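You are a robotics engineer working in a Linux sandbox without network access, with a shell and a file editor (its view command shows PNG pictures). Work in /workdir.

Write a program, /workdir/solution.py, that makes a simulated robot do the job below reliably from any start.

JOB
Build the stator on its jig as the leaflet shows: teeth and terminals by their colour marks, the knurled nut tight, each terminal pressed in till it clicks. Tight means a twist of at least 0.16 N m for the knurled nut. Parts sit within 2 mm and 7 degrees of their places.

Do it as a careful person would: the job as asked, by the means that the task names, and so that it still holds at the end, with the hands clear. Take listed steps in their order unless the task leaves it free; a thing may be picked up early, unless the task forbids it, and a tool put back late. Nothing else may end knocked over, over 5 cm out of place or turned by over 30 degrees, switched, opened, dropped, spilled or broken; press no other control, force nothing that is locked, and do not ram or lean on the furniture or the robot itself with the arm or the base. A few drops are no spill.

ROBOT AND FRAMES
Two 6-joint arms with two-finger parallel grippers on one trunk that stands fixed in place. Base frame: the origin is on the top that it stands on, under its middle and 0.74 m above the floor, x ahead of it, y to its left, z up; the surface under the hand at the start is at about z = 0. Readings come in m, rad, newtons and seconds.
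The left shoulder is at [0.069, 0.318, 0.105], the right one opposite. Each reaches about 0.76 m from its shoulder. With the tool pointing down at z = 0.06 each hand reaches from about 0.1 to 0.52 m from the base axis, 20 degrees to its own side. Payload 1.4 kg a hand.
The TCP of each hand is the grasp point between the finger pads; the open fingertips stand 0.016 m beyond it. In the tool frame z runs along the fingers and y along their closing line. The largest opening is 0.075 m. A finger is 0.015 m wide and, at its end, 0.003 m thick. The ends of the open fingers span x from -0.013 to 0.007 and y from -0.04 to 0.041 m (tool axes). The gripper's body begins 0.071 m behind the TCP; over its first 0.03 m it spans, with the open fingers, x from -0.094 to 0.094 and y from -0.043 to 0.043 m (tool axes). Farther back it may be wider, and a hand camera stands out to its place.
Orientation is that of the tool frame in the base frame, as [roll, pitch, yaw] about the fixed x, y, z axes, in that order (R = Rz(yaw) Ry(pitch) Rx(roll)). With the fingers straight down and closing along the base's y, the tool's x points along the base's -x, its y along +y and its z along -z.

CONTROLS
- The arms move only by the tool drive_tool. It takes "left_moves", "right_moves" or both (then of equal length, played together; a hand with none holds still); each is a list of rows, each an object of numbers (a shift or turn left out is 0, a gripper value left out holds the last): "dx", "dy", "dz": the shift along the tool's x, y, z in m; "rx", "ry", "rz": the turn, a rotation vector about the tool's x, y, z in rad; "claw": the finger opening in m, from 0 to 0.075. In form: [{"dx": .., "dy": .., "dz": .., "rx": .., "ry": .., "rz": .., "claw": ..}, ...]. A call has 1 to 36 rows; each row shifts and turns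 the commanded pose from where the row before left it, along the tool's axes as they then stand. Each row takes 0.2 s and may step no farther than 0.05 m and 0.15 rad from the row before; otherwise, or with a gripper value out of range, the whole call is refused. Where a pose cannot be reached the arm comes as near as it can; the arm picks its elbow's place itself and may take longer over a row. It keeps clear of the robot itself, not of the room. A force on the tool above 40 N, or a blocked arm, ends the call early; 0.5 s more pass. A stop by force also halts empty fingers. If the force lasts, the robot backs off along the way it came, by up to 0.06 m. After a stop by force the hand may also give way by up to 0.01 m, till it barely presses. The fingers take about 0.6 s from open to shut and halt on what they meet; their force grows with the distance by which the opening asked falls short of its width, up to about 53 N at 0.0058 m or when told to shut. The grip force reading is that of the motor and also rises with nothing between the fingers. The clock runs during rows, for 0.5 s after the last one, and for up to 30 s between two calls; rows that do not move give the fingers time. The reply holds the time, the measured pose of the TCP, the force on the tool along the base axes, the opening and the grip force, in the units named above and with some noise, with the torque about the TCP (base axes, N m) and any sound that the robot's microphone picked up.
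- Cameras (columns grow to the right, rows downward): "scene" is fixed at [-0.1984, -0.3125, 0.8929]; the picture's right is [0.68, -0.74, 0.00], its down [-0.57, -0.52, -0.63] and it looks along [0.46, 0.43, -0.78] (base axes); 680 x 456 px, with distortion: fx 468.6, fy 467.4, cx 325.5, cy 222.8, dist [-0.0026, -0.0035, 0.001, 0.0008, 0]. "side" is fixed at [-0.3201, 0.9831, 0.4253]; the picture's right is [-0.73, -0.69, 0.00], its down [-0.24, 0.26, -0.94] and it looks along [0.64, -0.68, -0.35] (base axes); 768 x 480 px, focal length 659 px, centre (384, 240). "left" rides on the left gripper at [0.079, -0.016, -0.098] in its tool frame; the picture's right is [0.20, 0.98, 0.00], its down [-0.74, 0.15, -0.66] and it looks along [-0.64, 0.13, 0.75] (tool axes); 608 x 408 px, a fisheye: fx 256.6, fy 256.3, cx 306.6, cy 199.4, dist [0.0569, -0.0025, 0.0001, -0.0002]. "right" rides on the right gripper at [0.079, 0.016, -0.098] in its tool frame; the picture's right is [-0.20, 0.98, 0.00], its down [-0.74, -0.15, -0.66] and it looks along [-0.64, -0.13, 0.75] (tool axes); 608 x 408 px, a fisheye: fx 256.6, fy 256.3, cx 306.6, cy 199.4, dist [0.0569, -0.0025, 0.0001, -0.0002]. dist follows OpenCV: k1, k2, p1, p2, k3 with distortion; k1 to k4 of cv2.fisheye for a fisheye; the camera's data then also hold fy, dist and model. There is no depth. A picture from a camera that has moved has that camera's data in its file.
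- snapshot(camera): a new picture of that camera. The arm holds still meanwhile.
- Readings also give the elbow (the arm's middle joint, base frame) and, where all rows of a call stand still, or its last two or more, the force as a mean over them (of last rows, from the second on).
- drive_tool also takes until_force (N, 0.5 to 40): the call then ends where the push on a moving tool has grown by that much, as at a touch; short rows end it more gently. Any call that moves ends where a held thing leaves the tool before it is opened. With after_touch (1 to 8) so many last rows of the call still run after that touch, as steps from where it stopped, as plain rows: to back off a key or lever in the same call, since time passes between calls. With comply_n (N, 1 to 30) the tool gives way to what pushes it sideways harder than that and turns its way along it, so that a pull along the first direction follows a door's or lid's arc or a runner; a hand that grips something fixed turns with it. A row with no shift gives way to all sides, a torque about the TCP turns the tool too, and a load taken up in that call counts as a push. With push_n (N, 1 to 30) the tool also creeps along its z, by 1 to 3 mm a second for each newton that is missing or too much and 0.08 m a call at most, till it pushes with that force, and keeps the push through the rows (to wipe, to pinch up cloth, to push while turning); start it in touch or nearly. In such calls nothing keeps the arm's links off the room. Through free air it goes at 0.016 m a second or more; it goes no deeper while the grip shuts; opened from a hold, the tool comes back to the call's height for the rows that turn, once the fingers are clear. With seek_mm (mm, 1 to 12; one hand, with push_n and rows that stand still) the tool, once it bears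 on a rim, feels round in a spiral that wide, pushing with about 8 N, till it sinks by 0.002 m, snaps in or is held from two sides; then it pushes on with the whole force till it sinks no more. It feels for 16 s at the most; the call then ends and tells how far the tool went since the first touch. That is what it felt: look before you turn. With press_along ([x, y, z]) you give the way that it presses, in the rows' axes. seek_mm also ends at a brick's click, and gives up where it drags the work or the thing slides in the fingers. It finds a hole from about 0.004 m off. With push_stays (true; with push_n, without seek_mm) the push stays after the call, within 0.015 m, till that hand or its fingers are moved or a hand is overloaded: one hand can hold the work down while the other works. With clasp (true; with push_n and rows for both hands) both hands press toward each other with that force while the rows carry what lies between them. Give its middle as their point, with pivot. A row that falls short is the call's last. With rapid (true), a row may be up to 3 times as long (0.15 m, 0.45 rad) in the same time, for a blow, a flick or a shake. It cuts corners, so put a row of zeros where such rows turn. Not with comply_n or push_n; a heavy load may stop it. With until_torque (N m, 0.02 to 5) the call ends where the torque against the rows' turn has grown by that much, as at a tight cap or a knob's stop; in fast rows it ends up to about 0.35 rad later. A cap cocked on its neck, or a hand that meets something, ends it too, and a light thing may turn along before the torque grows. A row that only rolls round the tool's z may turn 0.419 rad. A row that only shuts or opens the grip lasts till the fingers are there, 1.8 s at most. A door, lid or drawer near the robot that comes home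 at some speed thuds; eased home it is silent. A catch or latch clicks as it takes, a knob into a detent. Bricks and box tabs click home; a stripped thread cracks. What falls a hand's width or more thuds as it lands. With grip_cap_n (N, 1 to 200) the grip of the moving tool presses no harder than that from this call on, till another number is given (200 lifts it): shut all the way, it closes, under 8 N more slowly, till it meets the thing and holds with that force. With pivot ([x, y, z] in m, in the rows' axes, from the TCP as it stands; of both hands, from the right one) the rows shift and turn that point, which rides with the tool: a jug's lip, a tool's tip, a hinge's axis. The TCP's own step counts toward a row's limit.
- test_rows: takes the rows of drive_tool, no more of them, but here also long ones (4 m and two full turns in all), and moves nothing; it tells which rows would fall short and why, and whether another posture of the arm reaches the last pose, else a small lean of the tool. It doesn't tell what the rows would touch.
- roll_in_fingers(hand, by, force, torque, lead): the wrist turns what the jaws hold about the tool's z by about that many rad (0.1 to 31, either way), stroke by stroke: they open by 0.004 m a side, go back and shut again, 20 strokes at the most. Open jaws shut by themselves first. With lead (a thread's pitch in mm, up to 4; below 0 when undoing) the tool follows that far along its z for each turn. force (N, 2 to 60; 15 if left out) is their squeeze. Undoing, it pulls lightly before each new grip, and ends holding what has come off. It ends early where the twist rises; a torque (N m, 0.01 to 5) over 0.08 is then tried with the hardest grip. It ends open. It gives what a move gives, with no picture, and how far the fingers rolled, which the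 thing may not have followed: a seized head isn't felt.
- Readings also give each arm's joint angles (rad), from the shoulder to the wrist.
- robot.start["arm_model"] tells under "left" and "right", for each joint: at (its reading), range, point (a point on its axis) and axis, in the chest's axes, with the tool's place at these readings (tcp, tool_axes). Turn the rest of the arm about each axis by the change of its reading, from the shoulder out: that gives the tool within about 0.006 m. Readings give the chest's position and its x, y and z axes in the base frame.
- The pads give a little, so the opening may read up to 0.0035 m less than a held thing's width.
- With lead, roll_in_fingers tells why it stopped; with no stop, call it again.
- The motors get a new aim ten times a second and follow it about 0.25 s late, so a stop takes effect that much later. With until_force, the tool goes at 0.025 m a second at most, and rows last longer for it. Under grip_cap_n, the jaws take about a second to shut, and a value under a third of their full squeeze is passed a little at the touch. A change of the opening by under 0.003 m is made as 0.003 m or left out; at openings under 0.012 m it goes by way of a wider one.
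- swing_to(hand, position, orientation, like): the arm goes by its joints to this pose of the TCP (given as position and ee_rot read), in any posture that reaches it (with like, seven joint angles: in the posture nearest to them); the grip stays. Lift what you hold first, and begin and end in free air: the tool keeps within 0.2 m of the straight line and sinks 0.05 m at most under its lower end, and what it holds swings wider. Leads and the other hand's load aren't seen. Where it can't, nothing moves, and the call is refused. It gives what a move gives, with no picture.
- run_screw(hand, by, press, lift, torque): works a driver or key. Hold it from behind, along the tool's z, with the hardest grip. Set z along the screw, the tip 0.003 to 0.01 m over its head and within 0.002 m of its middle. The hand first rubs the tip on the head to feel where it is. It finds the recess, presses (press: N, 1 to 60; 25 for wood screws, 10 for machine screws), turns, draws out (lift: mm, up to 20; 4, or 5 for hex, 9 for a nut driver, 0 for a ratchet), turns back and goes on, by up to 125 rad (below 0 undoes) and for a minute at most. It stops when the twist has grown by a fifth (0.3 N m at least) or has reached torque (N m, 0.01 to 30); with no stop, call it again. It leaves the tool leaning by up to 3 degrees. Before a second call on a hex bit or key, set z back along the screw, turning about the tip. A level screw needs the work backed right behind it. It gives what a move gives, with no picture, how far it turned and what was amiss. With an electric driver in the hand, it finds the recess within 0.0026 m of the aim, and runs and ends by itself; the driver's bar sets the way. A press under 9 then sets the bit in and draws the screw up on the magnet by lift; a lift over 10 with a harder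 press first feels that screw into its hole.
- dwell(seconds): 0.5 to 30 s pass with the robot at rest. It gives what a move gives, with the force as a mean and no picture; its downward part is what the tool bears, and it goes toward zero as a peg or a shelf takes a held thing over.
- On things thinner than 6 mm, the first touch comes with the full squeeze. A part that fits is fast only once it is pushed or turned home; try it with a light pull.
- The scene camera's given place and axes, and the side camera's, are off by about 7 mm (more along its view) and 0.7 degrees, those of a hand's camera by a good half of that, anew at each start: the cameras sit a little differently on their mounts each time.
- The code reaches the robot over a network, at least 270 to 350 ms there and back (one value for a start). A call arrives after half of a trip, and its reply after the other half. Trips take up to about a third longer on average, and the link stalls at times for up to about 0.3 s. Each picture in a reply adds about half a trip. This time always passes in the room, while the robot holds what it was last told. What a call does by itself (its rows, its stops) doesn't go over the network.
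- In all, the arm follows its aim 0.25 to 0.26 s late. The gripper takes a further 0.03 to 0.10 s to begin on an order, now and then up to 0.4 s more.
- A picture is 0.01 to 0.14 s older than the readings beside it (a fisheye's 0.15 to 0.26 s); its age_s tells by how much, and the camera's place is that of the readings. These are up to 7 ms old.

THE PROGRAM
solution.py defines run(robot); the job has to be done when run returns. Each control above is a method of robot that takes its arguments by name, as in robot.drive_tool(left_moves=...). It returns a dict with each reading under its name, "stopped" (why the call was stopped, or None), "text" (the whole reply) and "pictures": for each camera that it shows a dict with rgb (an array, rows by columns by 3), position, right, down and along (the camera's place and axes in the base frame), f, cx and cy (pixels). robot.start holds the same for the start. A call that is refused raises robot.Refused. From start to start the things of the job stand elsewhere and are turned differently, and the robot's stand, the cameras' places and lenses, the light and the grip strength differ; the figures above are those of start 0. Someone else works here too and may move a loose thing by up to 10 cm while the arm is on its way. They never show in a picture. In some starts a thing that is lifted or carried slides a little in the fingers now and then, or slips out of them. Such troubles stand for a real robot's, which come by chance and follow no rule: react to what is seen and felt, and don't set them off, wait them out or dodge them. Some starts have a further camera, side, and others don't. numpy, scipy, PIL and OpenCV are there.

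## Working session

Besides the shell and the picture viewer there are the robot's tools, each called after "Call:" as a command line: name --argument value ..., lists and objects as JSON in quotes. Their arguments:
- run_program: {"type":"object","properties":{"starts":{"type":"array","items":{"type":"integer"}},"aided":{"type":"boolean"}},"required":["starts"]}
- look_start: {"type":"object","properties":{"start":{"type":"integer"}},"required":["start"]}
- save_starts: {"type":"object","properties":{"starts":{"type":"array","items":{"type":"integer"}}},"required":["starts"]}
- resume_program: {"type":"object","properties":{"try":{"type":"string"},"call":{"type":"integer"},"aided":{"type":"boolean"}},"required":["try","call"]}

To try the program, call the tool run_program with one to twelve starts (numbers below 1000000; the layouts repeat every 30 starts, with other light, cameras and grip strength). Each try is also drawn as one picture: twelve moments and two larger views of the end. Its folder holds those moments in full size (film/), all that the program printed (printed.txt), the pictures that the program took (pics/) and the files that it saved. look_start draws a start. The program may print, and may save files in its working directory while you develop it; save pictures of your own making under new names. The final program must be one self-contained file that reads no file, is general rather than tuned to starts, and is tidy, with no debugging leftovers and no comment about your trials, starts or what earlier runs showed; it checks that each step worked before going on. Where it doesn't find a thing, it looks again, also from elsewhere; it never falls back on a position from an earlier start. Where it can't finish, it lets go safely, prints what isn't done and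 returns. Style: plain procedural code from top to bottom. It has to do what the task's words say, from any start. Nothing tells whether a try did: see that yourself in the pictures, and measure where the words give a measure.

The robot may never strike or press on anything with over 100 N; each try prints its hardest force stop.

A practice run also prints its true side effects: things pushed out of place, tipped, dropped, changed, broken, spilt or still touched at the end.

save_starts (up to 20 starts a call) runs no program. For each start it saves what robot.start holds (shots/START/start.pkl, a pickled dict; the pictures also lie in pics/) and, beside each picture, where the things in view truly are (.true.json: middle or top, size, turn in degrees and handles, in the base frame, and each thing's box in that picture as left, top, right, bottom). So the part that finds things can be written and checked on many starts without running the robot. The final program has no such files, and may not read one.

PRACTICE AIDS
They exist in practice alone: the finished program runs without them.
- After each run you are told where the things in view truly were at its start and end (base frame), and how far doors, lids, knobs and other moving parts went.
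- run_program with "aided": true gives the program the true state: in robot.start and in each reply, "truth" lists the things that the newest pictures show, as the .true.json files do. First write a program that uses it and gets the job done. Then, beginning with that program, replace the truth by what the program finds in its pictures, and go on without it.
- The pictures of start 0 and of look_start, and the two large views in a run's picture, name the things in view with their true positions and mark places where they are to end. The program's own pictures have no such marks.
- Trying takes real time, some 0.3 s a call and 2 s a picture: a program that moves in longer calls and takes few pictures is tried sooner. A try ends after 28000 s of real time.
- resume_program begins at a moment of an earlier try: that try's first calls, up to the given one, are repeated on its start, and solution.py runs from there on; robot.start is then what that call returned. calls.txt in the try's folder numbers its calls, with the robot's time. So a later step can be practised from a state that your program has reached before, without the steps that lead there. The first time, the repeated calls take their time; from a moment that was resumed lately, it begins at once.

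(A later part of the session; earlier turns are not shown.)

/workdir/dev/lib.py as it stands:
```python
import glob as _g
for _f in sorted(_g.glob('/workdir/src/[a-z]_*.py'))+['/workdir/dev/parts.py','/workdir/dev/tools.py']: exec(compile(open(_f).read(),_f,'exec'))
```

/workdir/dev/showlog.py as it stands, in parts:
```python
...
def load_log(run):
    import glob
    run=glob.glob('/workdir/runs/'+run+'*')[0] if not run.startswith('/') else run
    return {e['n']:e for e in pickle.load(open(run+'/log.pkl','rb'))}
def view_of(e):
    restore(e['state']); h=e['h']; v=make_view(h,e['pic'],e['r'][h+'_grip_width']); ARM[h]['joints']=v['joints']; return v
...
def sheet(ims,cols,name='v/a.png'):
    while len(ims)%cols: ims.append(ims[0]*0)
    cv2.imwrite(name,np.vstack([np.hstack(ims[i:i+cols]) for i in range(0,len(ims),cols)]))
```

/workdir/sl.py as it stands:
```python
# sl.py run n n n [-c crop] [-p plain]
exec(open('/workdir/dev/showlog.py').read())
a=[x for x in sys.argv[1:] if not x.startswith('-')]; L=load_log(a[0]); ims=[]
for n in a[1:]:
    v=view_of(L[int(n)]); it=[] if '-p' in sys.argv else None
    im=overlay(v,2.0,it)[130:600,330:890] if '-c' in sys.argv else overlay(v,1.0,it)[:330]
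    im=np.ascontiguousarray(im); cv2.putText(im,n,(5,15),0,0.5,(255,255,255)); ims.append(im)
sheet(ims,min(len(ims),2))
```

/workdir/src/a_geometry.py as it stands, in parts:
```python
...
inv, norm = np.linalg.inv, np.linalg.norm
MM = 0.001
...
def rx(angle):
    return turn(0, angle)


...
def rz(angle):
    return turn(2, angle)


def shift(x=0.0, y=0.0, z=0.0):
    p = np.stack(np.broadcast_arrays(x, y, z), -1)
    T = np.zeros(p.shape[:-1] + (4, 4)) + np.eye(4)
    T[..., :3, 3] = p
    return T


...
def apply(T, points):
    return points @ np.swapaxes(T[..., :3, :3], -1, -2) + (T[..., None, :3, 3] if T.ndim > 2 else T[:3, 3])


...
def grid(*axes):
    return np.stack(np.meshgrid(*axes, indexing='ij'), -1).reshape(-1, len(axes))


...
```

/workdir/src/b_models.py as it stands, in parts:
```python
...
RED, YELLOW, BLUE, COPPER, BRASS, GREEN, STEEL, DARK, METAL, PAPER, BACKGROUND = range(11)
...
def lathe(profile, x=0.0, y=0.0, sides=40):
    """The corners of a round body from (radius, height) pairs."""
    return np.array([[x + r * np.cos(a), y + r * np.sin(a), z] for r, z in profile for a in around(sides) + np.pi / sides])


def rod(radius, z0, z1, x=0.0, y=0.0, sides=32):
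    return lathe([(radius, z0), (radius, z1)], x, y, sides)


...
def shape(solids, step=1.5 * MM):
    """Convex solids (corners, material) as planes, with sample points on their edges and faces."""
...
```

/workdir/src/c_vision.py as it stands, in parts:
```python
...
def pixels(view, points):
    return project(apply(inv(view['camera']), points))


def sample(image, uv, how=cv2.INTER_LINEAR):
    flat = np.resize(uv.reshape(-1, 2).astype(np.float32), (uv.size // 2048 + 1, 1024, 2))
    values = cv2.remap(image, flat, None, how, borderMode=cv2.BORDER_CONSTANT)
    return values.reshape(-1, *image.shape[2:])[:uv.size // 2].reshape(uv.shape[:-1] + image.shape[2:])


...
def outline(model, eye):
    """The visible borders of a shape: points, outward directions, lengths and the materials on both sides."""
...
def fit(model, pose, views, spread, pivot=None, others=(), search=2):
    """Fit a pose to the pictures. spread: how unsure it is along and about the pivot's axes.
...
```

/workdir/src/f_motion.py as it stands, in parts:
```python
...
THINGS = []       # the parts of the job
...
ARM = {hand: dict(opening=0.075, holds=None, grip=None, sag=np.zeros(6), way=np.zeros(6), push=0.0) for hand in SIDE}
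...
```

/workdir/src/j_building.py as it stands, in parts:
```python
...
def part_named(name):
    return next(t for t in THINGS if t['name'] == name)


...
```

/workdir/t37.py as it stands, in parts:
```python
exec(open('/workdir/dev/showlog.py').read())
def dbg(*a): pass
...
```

View /workdir/start0/pics/000_scene.png

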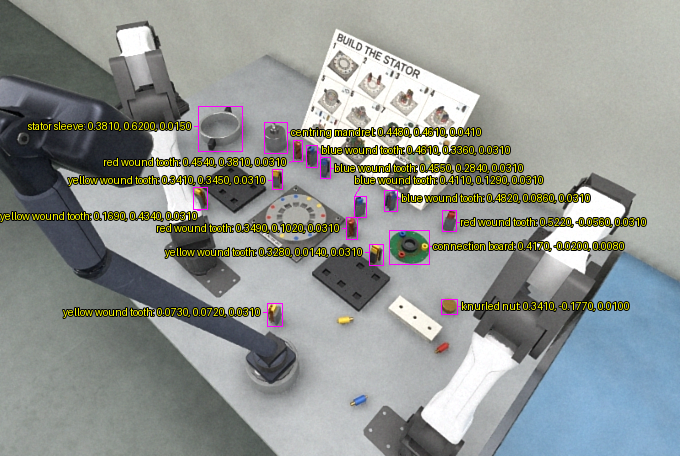

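```bash
cd /workdir; cat runs/024_start2/printed.txt | tail -20; grep -v "call " runs/024_start2/debug.txt | awk -F'[][]' '$2>645' | cut -c1-200 | head -150
```

```text
the blue terminal lies otherwise than it seemed
the yellow terminal lies otherwise than it seemed
the yellow terminal lies otherwise than it seemed
the yellow terminal lies otherwise than it seemed
the yellow terminal lies otherwise than it seemed
the fingers missed the red terminal
the red terminal lies otherwise than it seemed
the red terminal lies otherwise than it seemed
the red terminal lies otherwise than it seemed
the red terminal lies otherwise than it seemed
[646]    travel left 0.1 (3.2 6.5 -2.6 | -0.2 -0.2 0.5) [-15. -19.  17.  -0.  -2. -16.]
[647]    travel right 1.0 (-6.0 1.8 -1.3 | -0.8 -0.8 -0.5) [  3.   9. -19.   5.  -7.  -0.]
[648] inspect blue terminal 0.61 0.959 (-1.9 1.0 0.2 | -0.1 -0.1 -0.0)
[649]    home [-3.4 -0.4 -3.1]
[650]    home [-1.4  0.3 -0.8]
[651]    home [0.1 0.2 4.1]
[652]    home [0.2 0.4 4. ]
[653]    home [0.2 0.  4. ]
[654] inspect blue terminal 0.513 0.955 (-1.3 -0.8 -0.2 | -0.3 -0.1 -0.0)
[654] grip off (0.3 -0.2 2.1 | 0.1 0.1 -0.3)
[655] shut 0.011 58.1
[657] load 1 [0.34 0.41] [0.95 0.96] (3.1 -0.9 -0.0 | 0.1 -9.8 -0.1)
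[658]    travel right 0.6 (0.0 -0.5 1.4 | -0.4 0.3 0.2) [-1. -8.  2. -1. -5.  4.]
[659] load 1 [0.35 0.44] [0.96 0.97] (3.1 -0.3 0.7 | -1.0 -8.3 -0.1)
[661] down (-0.2 0.8 8.9 | -0.4 1.7 0.4)
[665] inspect blue terminal 0.445 0.966 (4.2 0.8 22.8 | -178.8 0.1 0.0)
[665] PLAN right blue terminal [ 0.198 -0.389  0.011] lying 9 None [ 0.205 -0.385  0.006]
[667]    travel right 1.0 (-0.9 -0.4 -1.7 | 0.3 0.1 -0.3) [ 1. -5.  5. -4. -1. -5.]
[668] inspect blue terminal 0.543 0.953 (2.0 -0.6 34.3 | 179.6 -0.1 0.0)
[668] MISHAP the blue terminal lies otherwise than it seemed
[668] PLAN right blue terminal [ 0.202 -0.388  0.009] lying 0 4 [0.299 0.063 0.081]
[669]    travel right 1.0 (-0.1 -1.0 -0.5 | -0.1 -0.1 0.4) [-3.  3. -1. -2. -2. -5.]
[670] inspect blue terminal 0.51 0.888 (-1.4 0.4 -0.2 | -0.0 0.0 0.0)
[671]    home [-0.1  1.6  0.6]
[672]    home [-1.2  0.2  1. ]
[673]    home [-0.7  0.7  0.9]
[674]    home [-0.5  0.3  0.7]
[675] inspect blue terminal 0.28 0.683 (0.3 0.9 34.5 | 179.6 0.0 -0.0)
[675] grip off (-9.2 -0.6 8.3 | 115.1 -0.5 137.5)
[676] shut 0.011 58.5
[678] load 1 [0.23 0.25] [0.63 0.71] (0.5 1.1 2.4 | 0.2 7.7 0.1)
[679]    travel right 1.0 (2.1 0.7 3.8 | 0.3 -0.2 -0.2) [ 4.  5. -8. -0.  1.  5.]
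[680] load 0 [0.27 0.23] [0.73 0.8 ] (-0.1 0.1 0.1 | 0.1 0.7 0.0)
[680] locate 0.613 (-0.9 1.0 0.6 | 0.1 0.0 -0.0)
[680] board 0.521 (-2.1 -0.1 0.5 | -0.2 0.2 0.5) mandrel[0.29, 0.026, 0.065]-55/0 board[0.29, 0.025, 0.084]-89/0 nut[0.29, 0.026, 0.102]-70/0
[681]    home [-1.7 -2.7 -1.6]
[682]    home [-0.2  0.2  1. ]
[683] load 0 [0.27 0.31] [0.77 0.36] (-0.1 0.1 0.0 | 0.0 0.3 0.0)
[683] locate 0.526 (-1.1 1.5 0.5 | 0.1 0.0 -0.0)
[683] board 0.56 (-2.3 -0.0 0.6 | -0.2 0.2 1.1) mandrel[0.29, 0.026, 0.065]-55/0 board[0.29, 0.025, 0.084]-89/0 nut[0.29, 0.026, 0.102]-70/0
[684]    home [-0.7 -0.1  1.1]
[685]    home [-0.7 -0.6  0.1]
[686]    home [ 0.3  0.3 -1.5]
[687]    rim (0.3 -0.5 -3.1 | -0.2 0.3 0.1) [-0.2, 0.3, 0.4]
[688]    at -3.5 (-1.3 -0.4 -1.7 | 0.1 -0.1 -0.2) [-0.7, -0.3, 0.9]
[688] == checkpoint terminal in socket t 1300.8
[690] press 6 (-2.9 0.7 -8.7 | 0.3 1.5 0.1)  board[0.29, 0.025, 0.084]-90/0 red[0.13, -0.446, 0.006]37/90
[692] press 10 (-3.2 0.5 -9.6 | 0.3 1.9 0.2)  board[0.29, 0.025, 0.084]-90/1 red[0.13, -0.446, 0.006]37/90
[694] press 14 (-3.0 0.7 -10.7 | 0.5 2.2 0.1)  board[0.29, 0.025, 0.084]-90/1 red[0.13, -0.446, 0.006]37/90
[696] press 18 (-3.0 0.7 -11.6 | 0.5 2.4 0.1)  board[0.29, 0.025, 0.085]-90/1 red[0.13, -0.446, 0.006]37/90
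[698] press 22 (-4.5 0.0 -12.5 | 0.4 2.8 0.1)  board[0.29, 0.025, 0.085]-89/1 red[0.13, -0.446, 0.006]37/90
[700] press 26 (-4.9 1.0 -14.5 | 0.7 3.1 0.1)  board[0.29, 0.025, 0.085]-89/2 red[0.13, -0.446, 0.006]37/90
[702] press 30 (-5.5 1.7 -17.1 | 1.0 3.4 0.1)  board[0.29, 0.026, 0.085]-89/2 red[0.13, -0.446, 0.006]37/90
[706] == checkpoint fitted blue terminal t 1323.6
[706] PLAN right yellow terminal [ 0.207 -0.283  0.007] lying 15 None [ 0.205 -0.385  0.006]
[707]    travel right 1.0 (1.4 -0.4 -0.5 | 0.1 0.4 0.1) [-3.  4.  0. -1.  3. -2.]
[708] inspect yellow terminal 0.534 0.978 (-1.4 -0.1 31.2 | -179.9 -0.0 0.3)
[708] MISHAP the yellow terminal lies otherwise than it seemed
[708] PLAN left yellow terminal [ 0.208 -0.285  0.008] lying 0 4 [0.3   0.002 0.082]
[709]    travel right 1.0 (1.4 -0.2 -0.7 | -0.0 0.1 0.1) [-4. -0.  2.  2.  1. -2.]
[710]    travel left 0.6 (-10.8 -14.7 -3.1 | 0.4 0.3 -0.6) [-15. -19.  17.  -0.  -2. -16.]
[711]    travel left 1.0 (7.8 -7.8 9.4 | 0.6 0.5 -0.3) [ -3.   2.  22. -17.  -5.  -3.]
[713]    travel left 1.0 (-0.7 -0.6 -2.6 | -0.1 0.2 -0.1) [ -2.  -0.  20. -11.  -2.  -2.]
[714] inspect yellow terminal 0.499 0.974 (-2.2 -1.9 35.1 | 179.6 -0.0 -0.6)
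[714] MISHAP the yellow terminal lies otherwise than it seemed
[714] PLAN right yellow terminal [ 0.208 -0.279  0.01 ] lying 15 None [ 0.205 -0.385  0.006]
[715]    travel left 0.6 (-0.9 0.1 -5.1 | -0.6 -0.3 0.5) [ 6. -1. -0.  5. 10. -3.]
[716]    travel right 1.0 (0.1 -1.2 0.3 | 0.3 -0.2 -0.4) [-10.  -2.   4.  -3.  -3. -13.]
[717] inspect yellow terminal 0.532 0.979 (0.7 -0.7 35.4 | -179.9 -0.1 0.2)
[717] MISHAP the yellow terminal lies otherwise than it seemed
[717] PLAN left yellow terminal [ 0.209 -0.285  0.01 ] lying 0 4 [0.3   0.002 0.082]
[718]    travel right 1.0 (-0.8 0.8 -1.0 | 0.1 0.4 0.3) [ -6.   8. -10.   8.  -0.  -5.]
[719]    travel left 0.9 (-0.4 -0.8 -0.5 | 0.4 -0.0 -0.5) [ 4. -2.  1.  4.  1.  5.]
[720] inspect yellow terminal 0.527 0.977 (0.0 2.1 34.1 | 179.8 -0.1 -0.4)
[720] MISHAP the yellow terminal lies otherwise than it seemed
[720] PLAN right yellow terminal [ 0.206 -0.281  0.01 ] lying 15 None [ 0.205 -0.385  0.006]
[721]    travel left 0.9 (-1.3 2.0 0.8 | -0.0 -0.2 0.2) [-3. -1.  2. -2. -1. -7.]
[722]    travel right 1.0 (0.5 -1.2 1.2 | 0.5 -0.2 -0.6) [-13.   4.  -3.  -1.  -4. -20.]
[723] inspect yellow terminal 0.522 0.981 (0.3 2.3 2.0 | 0.3 0.1 0.0)
[724]    home [-1.  -0.  -0.3]
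[725]    home [-1.7  1.4 -0.7]
[726]    home [ 0.5 -0.6  0.1]
[727] inspect yellow terminal 0.511 0.981 (-0.2 0.1 33.4 | 179.5 0.0 -0.4)
[727] grip off (-6.2 -0.0 0.9 | 30.9 0.6 176.7)
[728] shut 0.011 58.2
[730] load 0 [0.28 0.25] [0.97 0.95] (2.0 0.2 3.2 | 0.2 1.3 -0.0)
[731]    travel right 1.0 (0.8 0.0 -0.1 | 0.4 0.2 0.4) [-3. -4.  4. -4.  4.  0.]
[732] load 1 [0.31 0.39] [0.97 0.98] (-4.0 -0.1 4.0 | 0.1 4.5 -0.1)
[734] down (0.4 0.7 7.0 | 0.2 -0.1 -0.3)
[738] inspect yellow terminal 0.525 0.981 (-0.6 -0.7 0.9 | 0.3 0.1 0.0)
[738] PLAN right yellow terminal [ 0.191 -0.392  0.014] lying 0 11 [0.3   0.002 0.082]
[739]    travel right 1.0 (0.3 0.6 0.1 | -0.2 -0.0 -0.2) [-5.  5. -2.  8. -0. -9.]
[740] inspect yellow terminal 0.676 0.971 (1.8 -0.1 0.9 | -0.9 0.1 0.0)
[741]    home [ 1.1 -0.3 -0.4]
[742]    home [-0.7  0.8  0.5]
[743]    home [-0.1  1.1 -1.2]
[744]    home [0.5 0.3 0.6]
[745] inspect yellow terminal 0.622 0.905 (0.4 0.1 32.8 | -179.0 -0.0 0.4)
[745] grip off (-9.9 0.2 9.0 | -114.6 -0.5 -137.4)
[746] shut 0.011 58.2
[748] load 1 [0.32 0.59] [0.94 0.93] (1.2 0.5 6.9 | -0.4 2.5 0.2)
[749]    travel right 1.0 (1.4 0.3 -0.5 | -0.3 -0.0 -0.3) [ 1. -2. -1. -4. -0. -0.]
[750] load 1 [0.19 0.59] [0.95 0.9 ] (5.3 -0.9 7.9 | -0.1 -18.1 -0.2)
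[750] locate 0.61 (-0.8 0.9 1.7 | 0.0 0.0 0.2)
[750] board 0.419 (-0.6 0.4 1.0 | -0.2 0.2 -0.1) mandrel[0.29, 0.026, 0.065]-55/0 board[0.29, 0.025, 0.084]-90/0 nut[0.29, 0.026, 0.102]-70/0
[751]    home [-1.3 -1.9 -1.8]
[752]    home [-0.3  1.2  1.5]
[753] load 0 [0.53 0.55] [0.91 0.91] (0.4 0.0 -0.1 | 0.1 -1.2 -0.0)
[753] locate 0.518 (-1.0 1.2 2.3 | 0.1 -0.0 -0.0)
[753] board 0.362 (-0.4 0.5 1.2 | -0.2 0.2 0.8) mandrel[0.29, 0.026, 0.065]-55/0 board[0.29, 0.025, 0.084]-90/0 nut[0.29, 0.026, 0.102]-70/0
[754]    home [0.9 0.8 0.6]
[755]    home [0.5 0.4 0. ]
[756]    rim (1.4 -1.9 4.0 | -0.3 -1.2 -0.3) [1.5, -0.4, 3.5]
[757]    rim (-0.8 -2.2 4.1 | -1.5 -1.3 0.0) [-0.1, 1.8, 2.5]
[758]    rim (-1.4 -0.4 3.9 | -1.6 -1.3 -0.1) [1.9, 2.3, 2.2]
[760] load 1 [0.52 0.63] [0.9 0.9] (1.0 0.4 -3.1 | -0.0 -2.2 -0.0)
[760] locate 0.485 (-1.2 1.1 2.5 | 0.0 -0.0 0.0)
[760] board 0.354 (0.6 0.6 1.4 | -0.2 0.2 -4.4) mandrel[0.29, 0.026, 0.065]-55/0 board[0.291, 0.026, 0.084]-94/0 nut[0.29, 0.026, 0.102]-69/0
[761]    home [ 0.  -0.2 -1.5]
[762]    home [-0.5 -0.8  0.3]
[763]    home [-1.1 -0.1  1.1]
[764]    rim (0.3 -1.7 -0.0 | -0.3 -0.3 -0.1) [0.2, 0.8, 1.1]
[765]    rim (-1.0 -4.7 -3.2 | 0.2 -0.2 0.0) [-0.6, 2.0, -2.4]
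[766]    at -3.5 (0.0 -3.6 0.8 | -0.5 -0.3 -0.2) [3.3, -1.1, 2.0]
[766] == checkpoint terminal in socket t 1455.8
[768] press 6 (-3.5 -1.4 -2.3 | 0.2 0.6 -0.5)  board[0.29, 0.026, 0.085]-90/2 red[0.13, -0.446, 0.006]37/90
[770] press 10 (-3.2 -0.3 -3.1 | 0.1 0.9 -0.1)  board[0.29, 0.026, 0.085]-90/2 red[0.13, -0.446, 0.006]37/90
[772] press 14 (-4.0 -0.2 -3.9 | 0.3 1.1 -0.2)  board[0.29, 0.026, 0.085]-90/2 red[0.13, -0.446, 0.006]37/90
[774] press 18 (-4.4 0.6 -4.8 | 0.4 1.4 -0.2)  board[0.29, 0.026, 0.085]-90/2 red[0.13, -0.446, 0.006]37/90
[776] press 22 (-6.0 1.6 -7.7 | 0.7 1.7 -0.3)  board[0.29, 0.026, 0.085]-90/2 red[0.13, -0.446, 0.006]37/90
[778] press 26 (-6.2 2.1 -11.2 | 1.0 2.3 -0.4)  board[0.29, 0.026, 0.085]-90/2 red[0.13, -0.446, 0.006]37/90
[780] press 30 (-7.0 1.9 -11.9 | 1.0 2.6 -0.4)  board[0.29, 0.026, 0.085]-90/2 red[0.13, -0.446, 0.006]37/90
[784] == checkpoint fitted yellow terminal t 1478.6
[784] PLAN right red terminal [ 0.14  -0.452  0.007] lying 5 None [ 0.19  -0.4    0.006]
[785]    travel right 1.0 (1.1 2.5 1.1 | -0.0 -0.3 -0.3) [11. -3. -0. -2. -5.  8.]
[786] inspect red terminal 0.608 0.977 (-0.9 -1.9 -3.6 | 0.2 -0.0 0.0)
[787]    home [-0.3  1.   0.4]
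[788]    home [ 0.4  0.5 13.2]
[789]    home [-0.1  0.6 13.2]
[790]    home [ 0.  -0.1 12. ]
[791] inspect red terminal 0.503 0.978 (1.9 0.2 0.3 | -0.2 0.0 -0.0)
[791] grip off (-8.6 -0.1 10.5 | 0.6 -0.8 0.0)
[792] shut 0.0 43.9
[794] MISHAP the fingers missed the red terminal
[794] PLAN right red terminal [ 0.141 -0.449  0.006] lying 6 None [ 0.19  -0.4    0.006]
[796]    travel right 1.0 (-8.4 -2.3 11.2 | 1.2 -0.9 1.1) [  2. -16.  -6.  40. -11.  -8.]
[797]    travel right 1.0 (-7.7 1.7 4.2 | -0.3 -1.1 -0.0) [ 0. -7. -2. 17. -5. -6.]
[798] inspect red terminal 0.605 0.979 (-0.4 3.0 1.1 | 5.0 -0.0 -0.0)
[799]    home [-0.9 -1.7 -3. ]
[800]    home [-0.1  0.4 -2. ]
```

```bash
cd /workdir; python3 - <<'E'
import cv2,numpy as np
ims=[cv2.imread(f'runs/004_start0/pics/{n:03d}_left.png') for n in (14,16,18,21)]
cv2.imwrite('v/a.png',np.vstack([np.hstack(ims[:2]),np.hstack(ims[2:])]))
E
```

```text
(no output)
```

View /workdir/v/a.png

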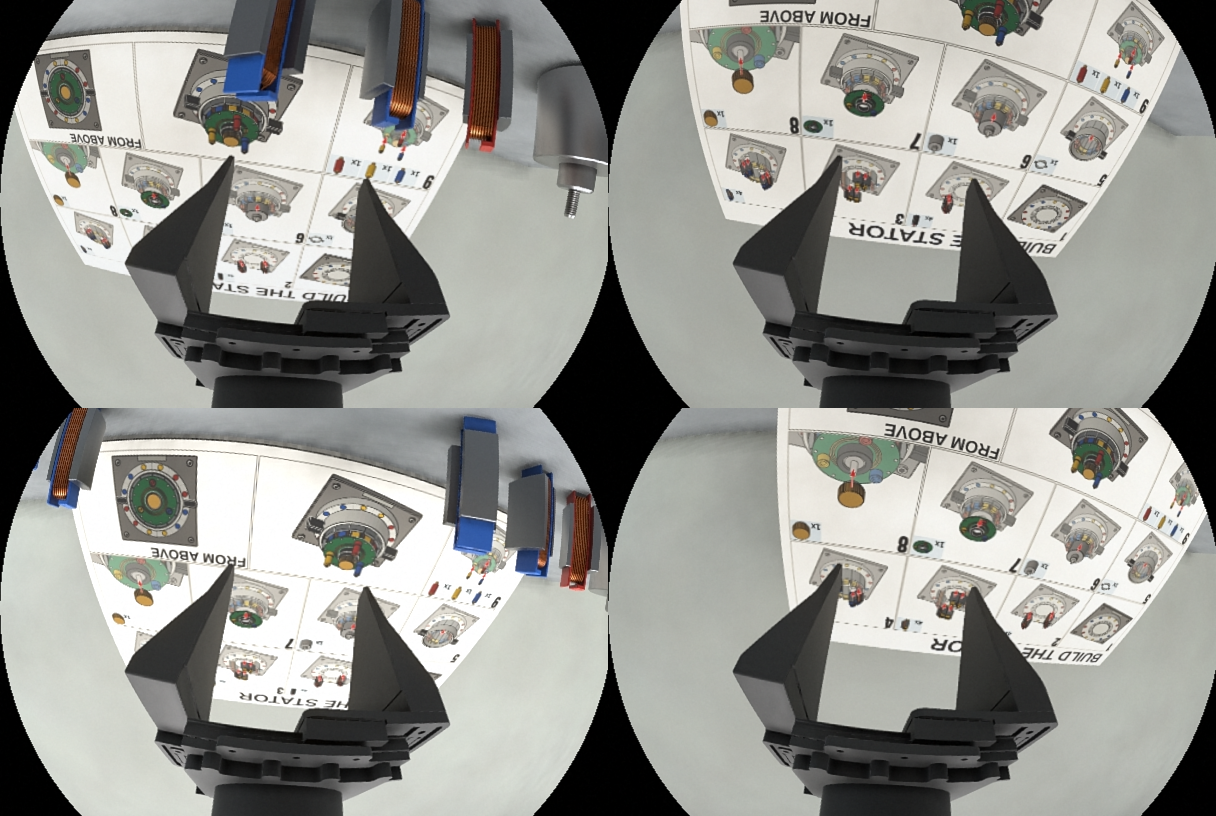

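```bash
cd /workdir; cat > t40.py <<'E'
# zoom on a named thing in logged pictures: t40.py run name n n n
exec(open('/workdir/dev/showlog.py').read())
a=sys.argv[1:]; L=load_log(a[0]); ims=[]
for item in a[1:]:
    n,name=item.split(':'); v=view_of(L[int(n)]); t=next(t for t in THINGS if t['name'].startswith(name) and t['kind']=='terminal'); h=v['hand']
    pose=v['tool']@ARM[h]['grip'] if t is ARM[h]['holds'] else t['pose']
    c=pixels(v,apply(pose,t['model']['middle'])); S=3.5
    im=cv2.resize(np.clip(v['image'][...,::-1],0,255).astype(np.uint8),None,fx=S,fy=S,interpolation=cv2.INTER_CUBIC)
    x,y=(c*S).astype(int); im=cv2.copyMakeBorder(im,150,150,150,150,0)[y:y+300,x:x+300].copy(); cv2.putText(im,n,(5,15),0,0.5,(255,255,255)); ims.append(im)
sheet(ims,4)
E
export OMP_NUM_THREADS=1; python3 t40.py 024 648:blue 654:blue 657:blue 670:blue 675:blue 708:yel 714:yel 723:yel 727:yel 740:yel 786:red 791:red
```

```text
(no output)
```

View /workdir/v/a.png

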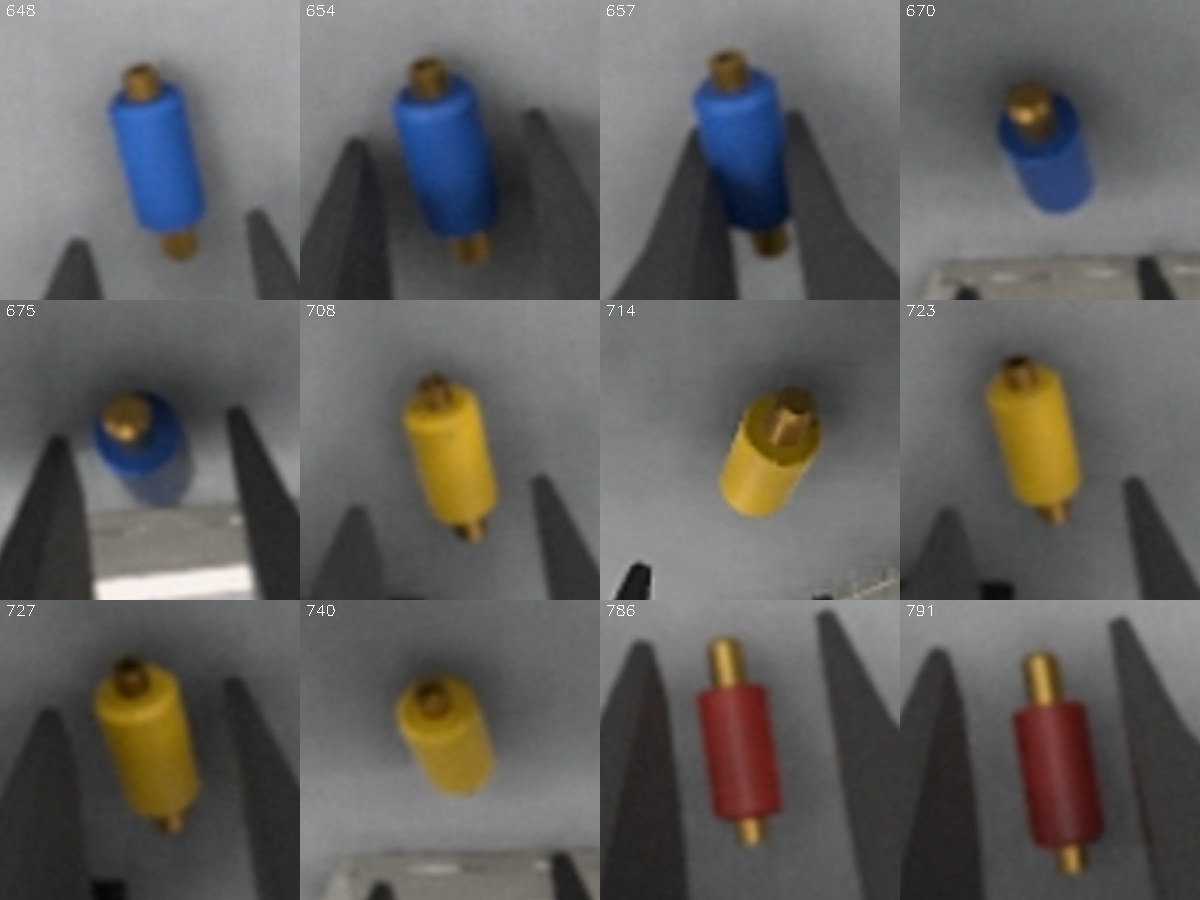

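```bash
cd /workdir; export OMP_NUM_THREADS=1; python3 sl.py 024 683 690 753 760 -c -p; grep -v "call " runs/024_start2/debug.txt | awk -F'[][]' '$2>800' | cut -c1-200 | head -120 | grep -v travel
```

```text
[801]    home [ 0.1 -1.   8.9]
[802]    home [-0.  -1.1  8.4]
[803]    home [ 0.  -1.6  7.6]
[804] inspect red terminal 0.596 0.978 (0.0 0.4 0.1 | -1.1 -0.0 -0.0)
[804] grip off (-2.7 -1.1 7.0 | 1.1 -0.6 -1.4)
[805] shut 0.011 57.7
[807] load 1 [0.25 0.29] [0.94 0.97] (-0.8 -0.5 2.0 | 0.1 1.4 -0.2)
[809] load 0 [0.31 0.21] [0.97 0.97] (-0.0 0.0 0.1 | -0.0 -0.0 0.0)
[811] down (0.5 0.9 0.6 | 0.7 -0.2 -0.2)
[815] inspect red terminal 0.62 0.975 (-0.2 -0.7 0.6 | 0.5 0.0 -0.0)
[815] PLAN right red terminal [ 0.177 -0.406  0.007] lying 0 20 [0.249 0.033 0.083]
[817] inspect red terminal 0.607 0.874 (-4.2 0.7 33.4 | 179.1 0.0 -0.8)
[817] MISHAP the red terminal lies otherwise than it seemed
[817] PLAN right red terminal [ 0.174 -0.408  0.012] lying 10 None [ 0.19  -0.4    0.006]
[819] inspect red terminal 0.483 0.957 (1.4 -0.9 32.6 | -179.8 0.0 -0.3)
[819] MISHAP the red terminal lies otherwise than it seemed
[819] PLAN right red terminal [ 0.177 -0.407  0.01 ] lying 0 20 [0.249 0.033 0.083]
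[821] inspect red terminal 0.539 0.882 (-1.1 -0.6 32.6 | 180.0 -0.0 -0.4)
[821] MISHAP the red terminal lies otherwise than it seemed
[821] PLAN right red terminal [ 0.175 -0.408  0.011] lying 10 None [ 0.19  -0.4    0.006]
[823] inspect red terminal 0.503 0.965 (0.4 -0.6 32.5 | -179.6 0.1 -0.3)
[823] MISHAP the red terminal lies otherwise than it seemed
[823] PLAN right red terminal [ 0.177 -0.407  0.011] lying 0 20 [0.249 0.033 0.083]
[825] inspect red terminal 0.542 0.897 (-0.3 -0.5 -0.2 | -0.2 0.2 0.0)
[826]    home [ 1.1 -0.3  0.1]
[827]    home [-0.6  0.6  0.2]
[828] inspect red terminal 0.398 0.765 (-0.3 -0.0 0.3 | -0.6 0.1 -0.0)
[828] grip off (-0.5 -0.6 0.1 | -0.2 0.1 -0.7)
[829] shut 0.011 58.0
[831] load 0 [0.35 0.38] [0.69 0.48] (0.0 0.1 -0.2 | -0.0 -1.0 0.0)
[833] load 1 [0.39 0.59] [0.54 0.32] (6.1 0.1 1.3 | 0.4 -13.9 0.0)
[833] locate 0.197 (0.5 0.3 0.2 | -0.0 -0.0 0.0)
[833] board 0.36 (-1.8 2.7 1.6 | -0.2 0.2 1.7) mandrel[0.29, 0.026, 0.065]-54/0 board[0.29, 0.027, 0.084]-89/0 nut[0.29, 0.026, 0.102]-69/0
[834]    home [-0.1 -0.5 -0.9]
[835] load 0 [0.61 0.62] [0.61 0.61] (0.5 -0.0 -0.3 | 0.0 -1.0 -0.0)
[835] locate 0.567 (-1.8 1.0 2.3 | 0.1 0.1 0.3)
[835] board 0.321 (-0.5 1.6 1.7 | -0.2 0.2 0.8) mandrel[0.29, 0.026, 0.065]-54/0 board[0.29, 0.027, 0.084]-89/0 nut[0.29, 0.026, 0.102]-69/0
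[836]    home [-0.2  0.3 -0.8]
[837]    rim (1.6 -1.1 0.4 | -0.6 -0.6 0.4) [2.6, 0.5, 2.6]
[838]    rim (-1.0 -0.4 0.3 | -1.1 -0.9 0.4) [1.1, 1.9, 0.8]
[839]    rim (-3.1 2.4 0.2 | -1.2 -0.9 0.3) [1.3, 2.3, 0.7]
[841] load 0 [0.63 0.63] [0.64 0.62] (0.1 0.0 -0.0 | 0.0 -0.2 -0.0)
[841] locate 0.535 (-1.4 1.0 3.2 | 0.1 0.1 0.2)
[841] board 0.408 (-0.7 0.9 1.5 | -0.2 0.2 0.4) mandrel[0.29, 0.026, 0.065]-54/0 board[0.29, 0.026, 0.084]-90/0 nut[0.29, 0.026, 0.102]-69/0
[842]    home [ 0.4 -0.7 -1.3]
[843]    home [-0.8  0.4  0.2]
[844]    home [-0.2  0.1 -0.3]
[845]    rim (1.0 -0.7 -0.5 | -0.2 -0.3 -0.1) [0.4, 0.7, 3.3]
[846]    rim (-0.3 -3.2 -0.4 | 0.1 -0.6 0.1) [-1.7, 0.2, 0.4]
[847]    rim (-0.8 -5.6 -0.3 | 0.2 -0.7 0.0) [-2.0, 0.0, -0.7]
[849] load 0 [0.59 0.58] [0.68 0.65] (0.1 -0.0 -0.4 | 0.0 -0.1 -0.0)
[849] locate 0.572 (-1.3 0.6 2.0 | 0.1 0.1 0.2)
[849] board 0.32 (0.6 1.8 1.7 | -0.2 0.2 0.2) mandrel[0.29, 0.026, 0.065]-54/0 board[0.291, 0.027, 0.084]-91/0 nut[0.29, 0.026, 0.102]-69/0
[850]    home [1.7 1.6 0.7]
[851]    home [ 0.7 -0.5  1.9]
[852]    home [-0.5 -0.1 -1.5]
[853]    rim (0.6 -0.9 0.2 | -0.4 -0.8 0.1) [2.2, 0.7, 1.4]
[854]    rim (3.6 -0.0 0.3 | -0.9 -0.5 0.1) [2.7, -0.1, 2.2]
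[855]    rim (7.2 2.7 -0.3 | -0.7 -0.7 -0.1) [1.3, 0.2, 1.0]
[857] load 0 [0.38 0.27] [0.72 0.83] (0.3 -0.2 -0.1 | 0.0 0.0 -0.0)
[857] locate 0.528 (0.2 -0.0 2.6 | 0.0 0.0 0.1)
[857] board 0.469 (-0.7 1.3 1.6 | -0.2 0.1 -7.2) mandrel[0.29, 0.026, 0.065]-55/0 board[0.289, 0.026, 0.084]-97/0 nut[0.29, 0.026, 0.102]-69/0
[858]    home [-0.7  0.4 -0.7]
[859]    home [ 1.3 -0.7 -0. ]
[860]    home [-1.6  0.6  0.7]
[861]    rim (-0.1 -1.7 -0.4 | -0.1 -0.3 -0.1) [0.7, -0.9, 0.4]
[862]    rim (-3.4 0.5 -1.2 | 0.2 -0.3 0.0) [0.7, 0.5, -0.3]
[863]    rim (-7.9 -0.1 -2.1 | 0.2 -0.1 0.0) [1.6, 0.8, 0.8]
[864]    at -3.5 (-0.3 -1.8 -0.7 | -0.2 -0.2 -0.1) [-0.1, -0.3, 0.7]
[864] == checkpoint terminal in socket t 1609.7
[866] press 6 (-3.3 -1.1 -2.0 | 0.2 0.5 -0.6) so far: 1, the hardest at 40 N board[0.29, 0.027, 0.084]-102/1 red[0.259, 0.027, 0.096]-129/14 yellow[0.323, -0.087, 0.006]-178/90 blue[0.321, 0.008, 0.08
[868] press 10 (-2.7 0.1 -3.1 | 0.1 0.8 -0.2) 
[870] press 14 (-4.1 0.3 -4.0 | 0.4 1.1 -0.4) 
[872] press 18 (-4.2 0.6 -5.0 | 0.4 1.3 -0.4) 
[874] press 22 (-4.9 0.7 -6.3 | 0.5 1.6 -0.4) 
[876] press 26 (-6.2 2.1 -11.4 | 1.1 2.3 -0.4) 
[878] press 30 (-6.8 1.8 -12.1 | 1.0 2.5 -0.5) 
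[882] == checkpoint fitted red terminal t 1632.6
[882] END t 1632.6
```

View /workdir/v/a.png

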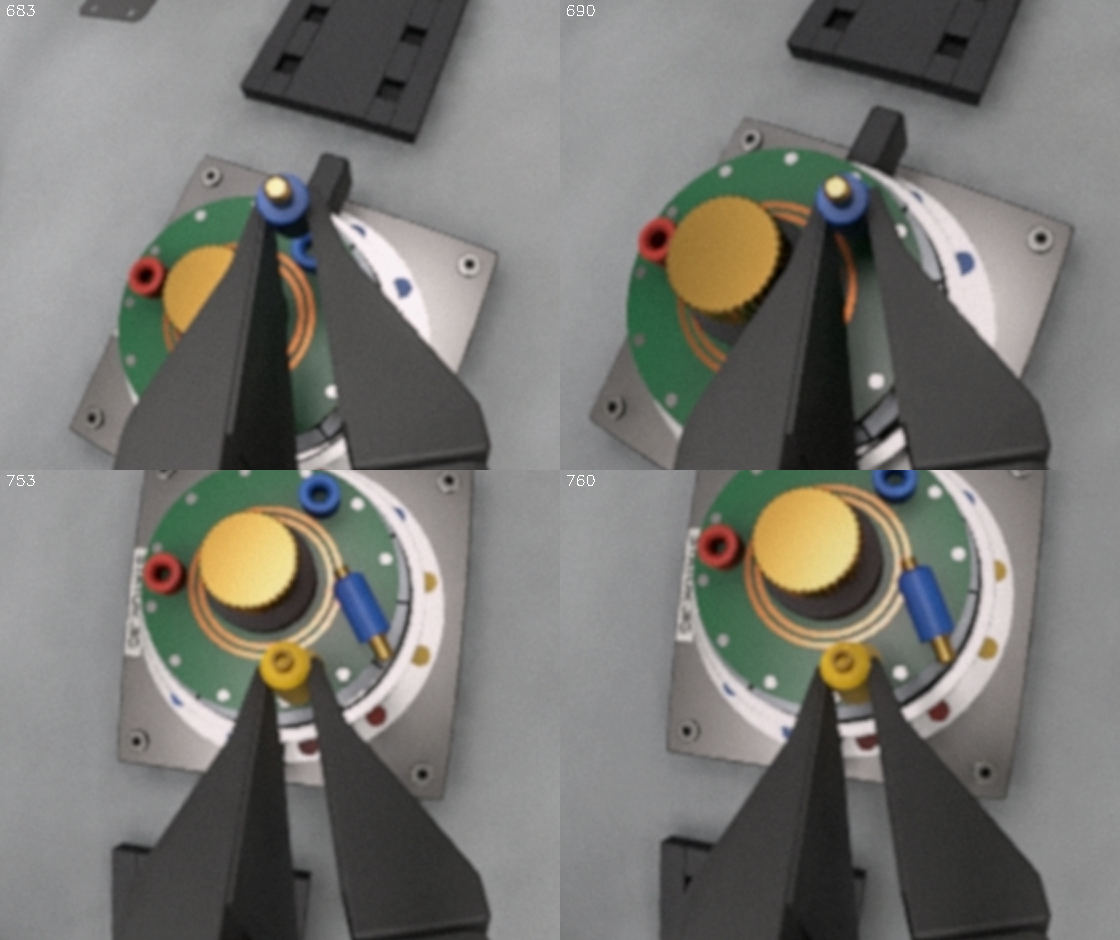

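```bash
cd /workdir; export OMP_NUM_THREADS=1; cat > t41.py <<'E'
exec(open('/workdir/dev/showlog.py').read())
L=load_log('024')
for n in (648,786,866):
    T=L[n]['truth']; T=T['things'] if isinstance(T,dict) else T
    for t in T:
        if 'terminal' in t['name'] or 'board' in t['name'] or 'holder' in t['name']: print(n,t)
print(L[786]['truth'].keys() if isinstance(L[786]['truth'],dict) else '')
# rectify view 786/791 onto the terminal's mid plane
ims=[]
for n,name in ((786,'red'),(791,'red'),(798,'red'),(804,'red')):
    v=view_of(L[n]); t=part_named(name+' terminal'); v['free']=v['open']
    pose,s=fit(t['model'],t['pose'],[v],[.003,.003,.002,.01,.01,.1])
    eye=(inv(pose)@v['camera'])[:3,3]; print(n,s,eye.round(3), pose[2,3])
    P=pose@rz(np.arctan2(eye[1],eye[0]))
    g=grid([0.0],np.arange(-10,10,0.05)*MM,np.arange(-5,35,0.05)*MM).reshape(400,800,3)
    im=np.clip(sample(v['image'],pixels(v,apply(P,g)),cv2.INTER_CUBIC)[...,::-1]*1.3,0,255).astype(np.uint8).copy()
    for z in range(-5,35):
        cv2.line(im,((z+5)*20,0),((z+5)*20,25 if z%5==0 else 10),(255,255,255))
        if z%5==0: cv2.putText(im,str(z),((z+5)*20+2,35),0,0.45,(255,255,255))
    for y in range(-10,10): cv2.line(im,(0,(y+10)*20),(25 if y%5==0 else 10,(y+10)*20),(255,255,255))
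    for p in outline(t['model'],eye)[0]:
        q=apply(inv(P)@pose,p); e=apply(inv(P)@pose,eye); q=e+(q-e)*e[0]/(e[0]-q[0]); cv2.circle(im,(int((q[2]/MM+5)*20),int((q[1]/MM+10)*20)),1,(0,255,0),-1)
    ims.append(im)
sheet(ims,2)
E
python3 t41.py
```

```text
648 {'name': 'connection board', 'centre': [0.29, 0.025, 0.084], 'size': [0.094, 0.094, 0.015], 'yaw': -89.0, 'tilt': 0, 'foot_top_z': [0.077, 0.092]}
648 {'name': 'red terminal', 'centre': [0.13, -0.446, 0.006], 'size': [0.012, 0.012, 0.03], 'yaw': 37.0, 'tilt': 90, 'foot_top_z': [0.0, 0.012]}
648 {'name': 'yellow terminal', 'centre': [0.201, -0.282, 0.006], 'size': [0.012, 0.012, 0.03], 'yaw': 102.0, 'tilt': 90, 'foot_top_z': [0.0, 0.012]}
648 {'name': 'blue terminal', 'centre': [0.426, -0.389, 0.006], 'size': [0.012, 0.012, 0.03], 'yaw': -4.0, 'tilt': 90, 'foot_top_z': [0.0, 0.012]}
648 {'name': 'terminal holder', 'centre': [0.27, -0.34, 0.008], 'size': [0.108, 0.04, 0.015], 'yaw': -90.0, 'tilt': 0, 'foot_top_z': [0.0, 0.015]}
786 {'name': 'connection board', 'centre': [0.29, 0.027, 0.084], 'size': [0.094, 0.094, 0.015], 'yaw': -89.0, 'tilt': 0, 'foot_top_z': [0.077, 0.092]}
786 {'name': 'red terminal', 'centre': [0.13, -0.446, 0.006], 'size': [0.012, 0.012, 0.03], 'yaw': 37.0, 'tilt': 90, 'foot_top_z': [0.0, 0.012]}
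786 {'name': 'yellow terminal', 'centre': [0.323, -0.087, 0.006], 'size': [0.012, 0.012, 0.03], 'yaw': -178.0, 'tilt': 90, 'foot_top_z': [-0.002, 0.014]}
786 {'name': 'blue terminal', 'centre': [0.326, 0.015, 0.085], 'size': [0.012, 0.012, 0.03], 'yaw': 33.0, 'tilt': 90, 'foot_top_z': [0.077, 0.093]}
786 {'name': 'terminal holder', 'centre': [0.27, -0.34, 0.008], 'size': [0.108, 0.04, 0.015], 'yaw': -90.0, 'tilt': 0, 'foot_top_z': [0.0, 0.015]}
866 {'name': 'connection board', 'centre': [0.29, 0.027, 0.084], 'size': [0.094, 0.094, 0.015], 'yaw': -102.0, 'tilt': 1, 'foot_top_z': [0.076, 0.092]}
866 {'name': 'red terminal', 'centre': [0.259, 0.027, 0.096], 'size': [0.012, 0.012, 0.03], 'yaw': -129.0, 'tilt': 14, 'foot_top_z': [0.08, 0.113]}
866 {'name': 'yellow terminal', 'centre': [0.323, -0.087, 0.006], 'size': [0.012, 0.012, 0.03], 'yaw': -178.0, 'tilt': 90, 'foot_top_z': [-0.002, 0.014]}
866 {'name': 'blue terminal', 'centre': [0.321, 0.008, 0.086], 'size': [0.012, 0.012, 0.03], 'yaw': 21.0, 'tilt': 90, 'foot_top_z': [0.078, 0.094]}

786 0.6036177933916971 [-0.158  0.019  0.018] 0.007587441582030835
791 0.5189557109971284 [-0.148  0.013  0.018] 0.005581793414943187
798 0.6075007181248978 [-0.151  0.014  0.006] 0.006016007150769273
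804 0.5911044176561527 [-0.142  0.015  0.01 ] 0.006086426703933855
```

View /workdir/v/a.png

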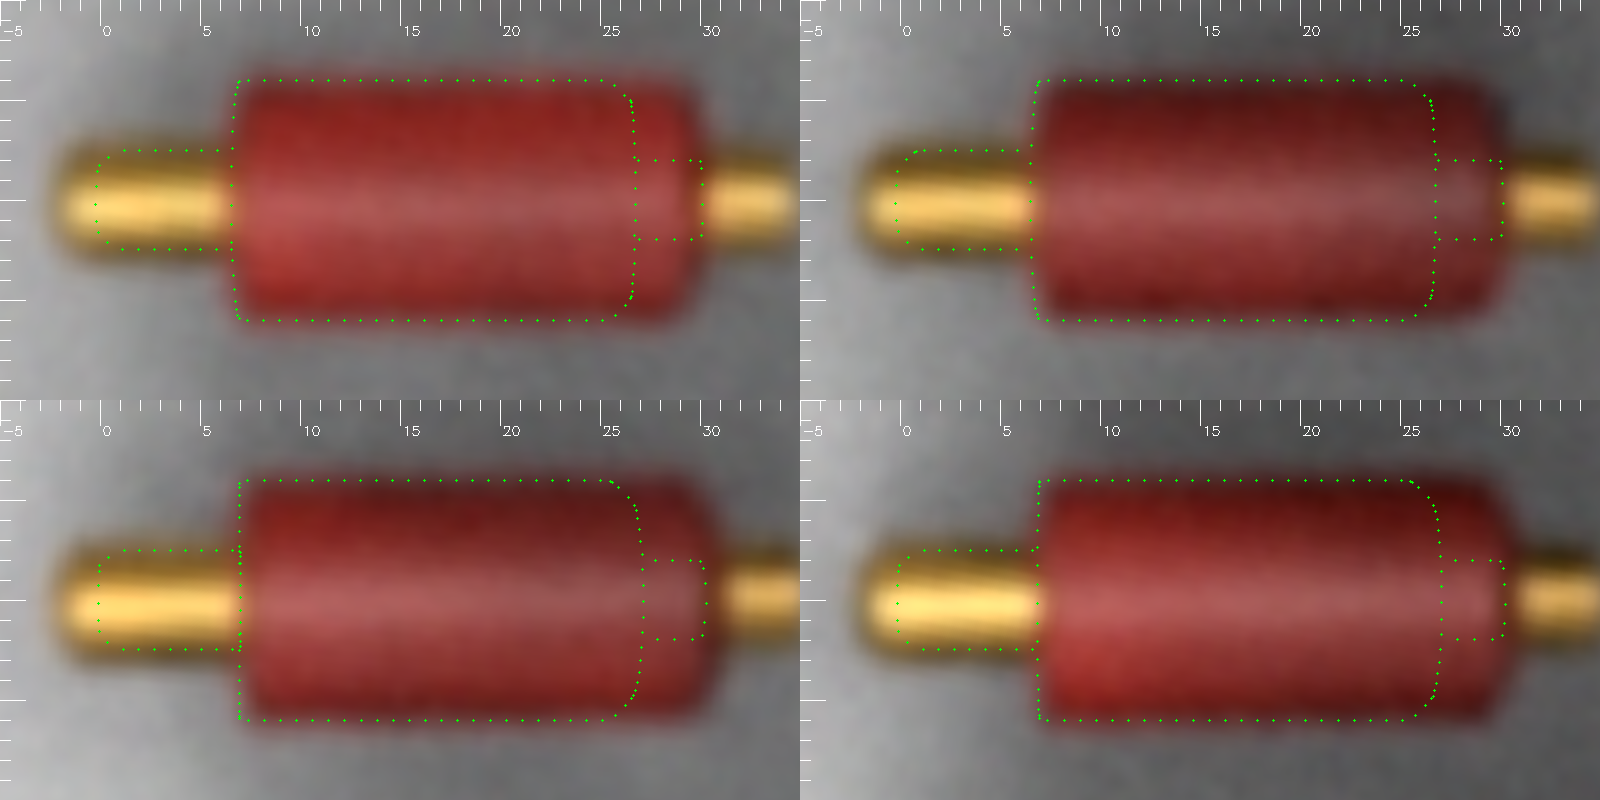

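```bash
cd /workdir; export OMP_NUM_THREADS=1; cat > t42.py <<'E'
exec(open('/workdir/dev/showlog.py').read())
L=load_log('024')
items=[(648,'blue'),(654,'blue'),(708,'yellow'),(714,'yellow'),(720,'yellow'),(723,'yellow'),(786,'red'),(791,'red'),(798,'red'),(804,'red'),(815,'red'),(738,'yellow'),(665,'blue')]
def model(c,p):
    pin,top,stub,r,rp,rs,ch=p
    return shape([(lathe([(r,pin),(r,top-ch),(r-ch,top)],sides=20),c),(lathe([(rp-0.8,0),(rp,0.8),(rp,pin)],sides=12),BRASS),(rod(rs,top,stub,sides=12),BRASS)],0.8*MM)
p0=np.array([8.5,30.7,35.5,6,2.5,2.2,1.0])
data=[]
for n,name in items:
    v=view_of(L[n]); t=part_named(name+' terminal'); m=model(t['colour'],p0); pose=t['pose']@shift(z=-0.002); pose[2,3]=0.006
    res=[fit(m,P,[v],[.004,.004,.001,.01,.01,.1]) for P in (pose,pose@shift(z=0.039)@rx(np.pi))]
    print(n,name,[round(r[1],2) for r in res]); data.append([v,t['colour'],max(res,key=lambda r:r[1])[0]])
def score(p):
    ms={c:model(c,p) for c in range(3)}
    return np.mean([fit(ms[c],P,[v],[.001,.001,.0007,.01,.01,.02],search=0)[1] for v,c,P in data])
p=p0.copy()
for it in range(2):
  for i in range(7):
    vals=p[i]+np.array([-0.8,-0.4,-0.2,0,0.2,0.4,0.8])*(1 if i<3 else 0.6)
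    s=[score(np.r_[p[:i],x,p[i+1:]]) for x in vals]; p[i]=vals[np.argmax(s)]; print(i,vals.round(2),np.round(s,3))
print(p)
E
python3 t42.py
```

```text
648 blue [np.float64(0.62), np.float64(0.68)]
654 blue [np.float64(0.51), np.float64(0.59)]
708 yellow [np.float64(0.72), np.float64(0.65)]
714 yellow [np.float64(0.53), np.float64(0.57)]
720 yellow [np.float64(0.58), np.float64(0.62)]
723 yellow [np.float64(0.71), np.float64(0.66)]
786 red [np.float64(0.72), np.float64(0.59)]
791 red [np.float64(0.59), np.float64(0.52)]
798 red [np.float64(0.66), np.float64(0.6)]
804 red [np.float64(0.67), np.float64(0.6)]
815 red [np.float64(0.8), np.float64(0.66)]
738 yellow [np.float64(0.72), np.float64(0.68)]
665 blue [np.float64(0.63), np.float64(0.76)]
0 [7.7 8.1 8.3 8.5 8.7 8.9 9.3] [0.655 0.7   0.703 0.698 0.689 0.67  0.638]
1 [29.9 30.3 30.5 30.7 30.9 31.1 31.5] [0.651 0.677 0.692 0.703 0.708 0.716 0.699]
2 [34.7 35.1 35.3 35.5 35.7 35.9 36.3] [0.706 0.712 0.714 0.716 0.711 0.708 0.694]
3 [5.52 5.76 5.88 6.   6.12 6.24 6.48] [0.476 0.626 0.691 0.716 0.681 0.607 0.448]
4 [2.02 2.26 2.38 2.5  2.62 2.74 2.98] [0.696 0.71  0.714 0.716 0.715 0.712 0.701]
5 [1.72 1.96 2.08 2.2  2.32 2.44 2.68] [0.703 0.709 0.713 0.716 0.714 0.715 0.7  ]
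6 [0.52 0.76 0.88 1.   1.12 1.24 1.48] [0.707 0.709 0.714 0.716 0.715 0.713 0.711]
0 [7.5 7.9 8.1 8.3 8.5 8.7 9.1] [0.639 0.677 0.704 0.716 0.717 0.708 0.674]
1 [30.3 30.7 30.9 31.1 31.3 31.5 31.9] [0.672 0.698 0.712 0.717 0.717 0.708 0.678]
2 [34.7 35.1 35.3 35.5 35.7 35.9 36.3] [0.712 0.714 0.715 0.717 0.719 0.714 0.705]
3 [5.52 5.76 5.88 6.   6.12 6.24 6.48] [0.466 0.624 0.695 0.719 0.688 0.62  0.464]
4 [2.02 2.26 2.38 2.5  2.62 2.74 2.98] [0.699 0.713 0.719 0.719 0.711 0.71  0.7  ]
5 [1.72 1.96 2.08 2.2  2.32 2.44 2.68] [0.708 0.714 0.718 0.719 0.716 0.713 0.703]
6 [0.52 0.76 0.88 1.   1.12 1.24 1.48] [0.714 0.713 0.717 0.719 0.715 0.715 0.709]
[ 8.5  31.1  35.7   6.    2.38  2.2   1.  ]
```

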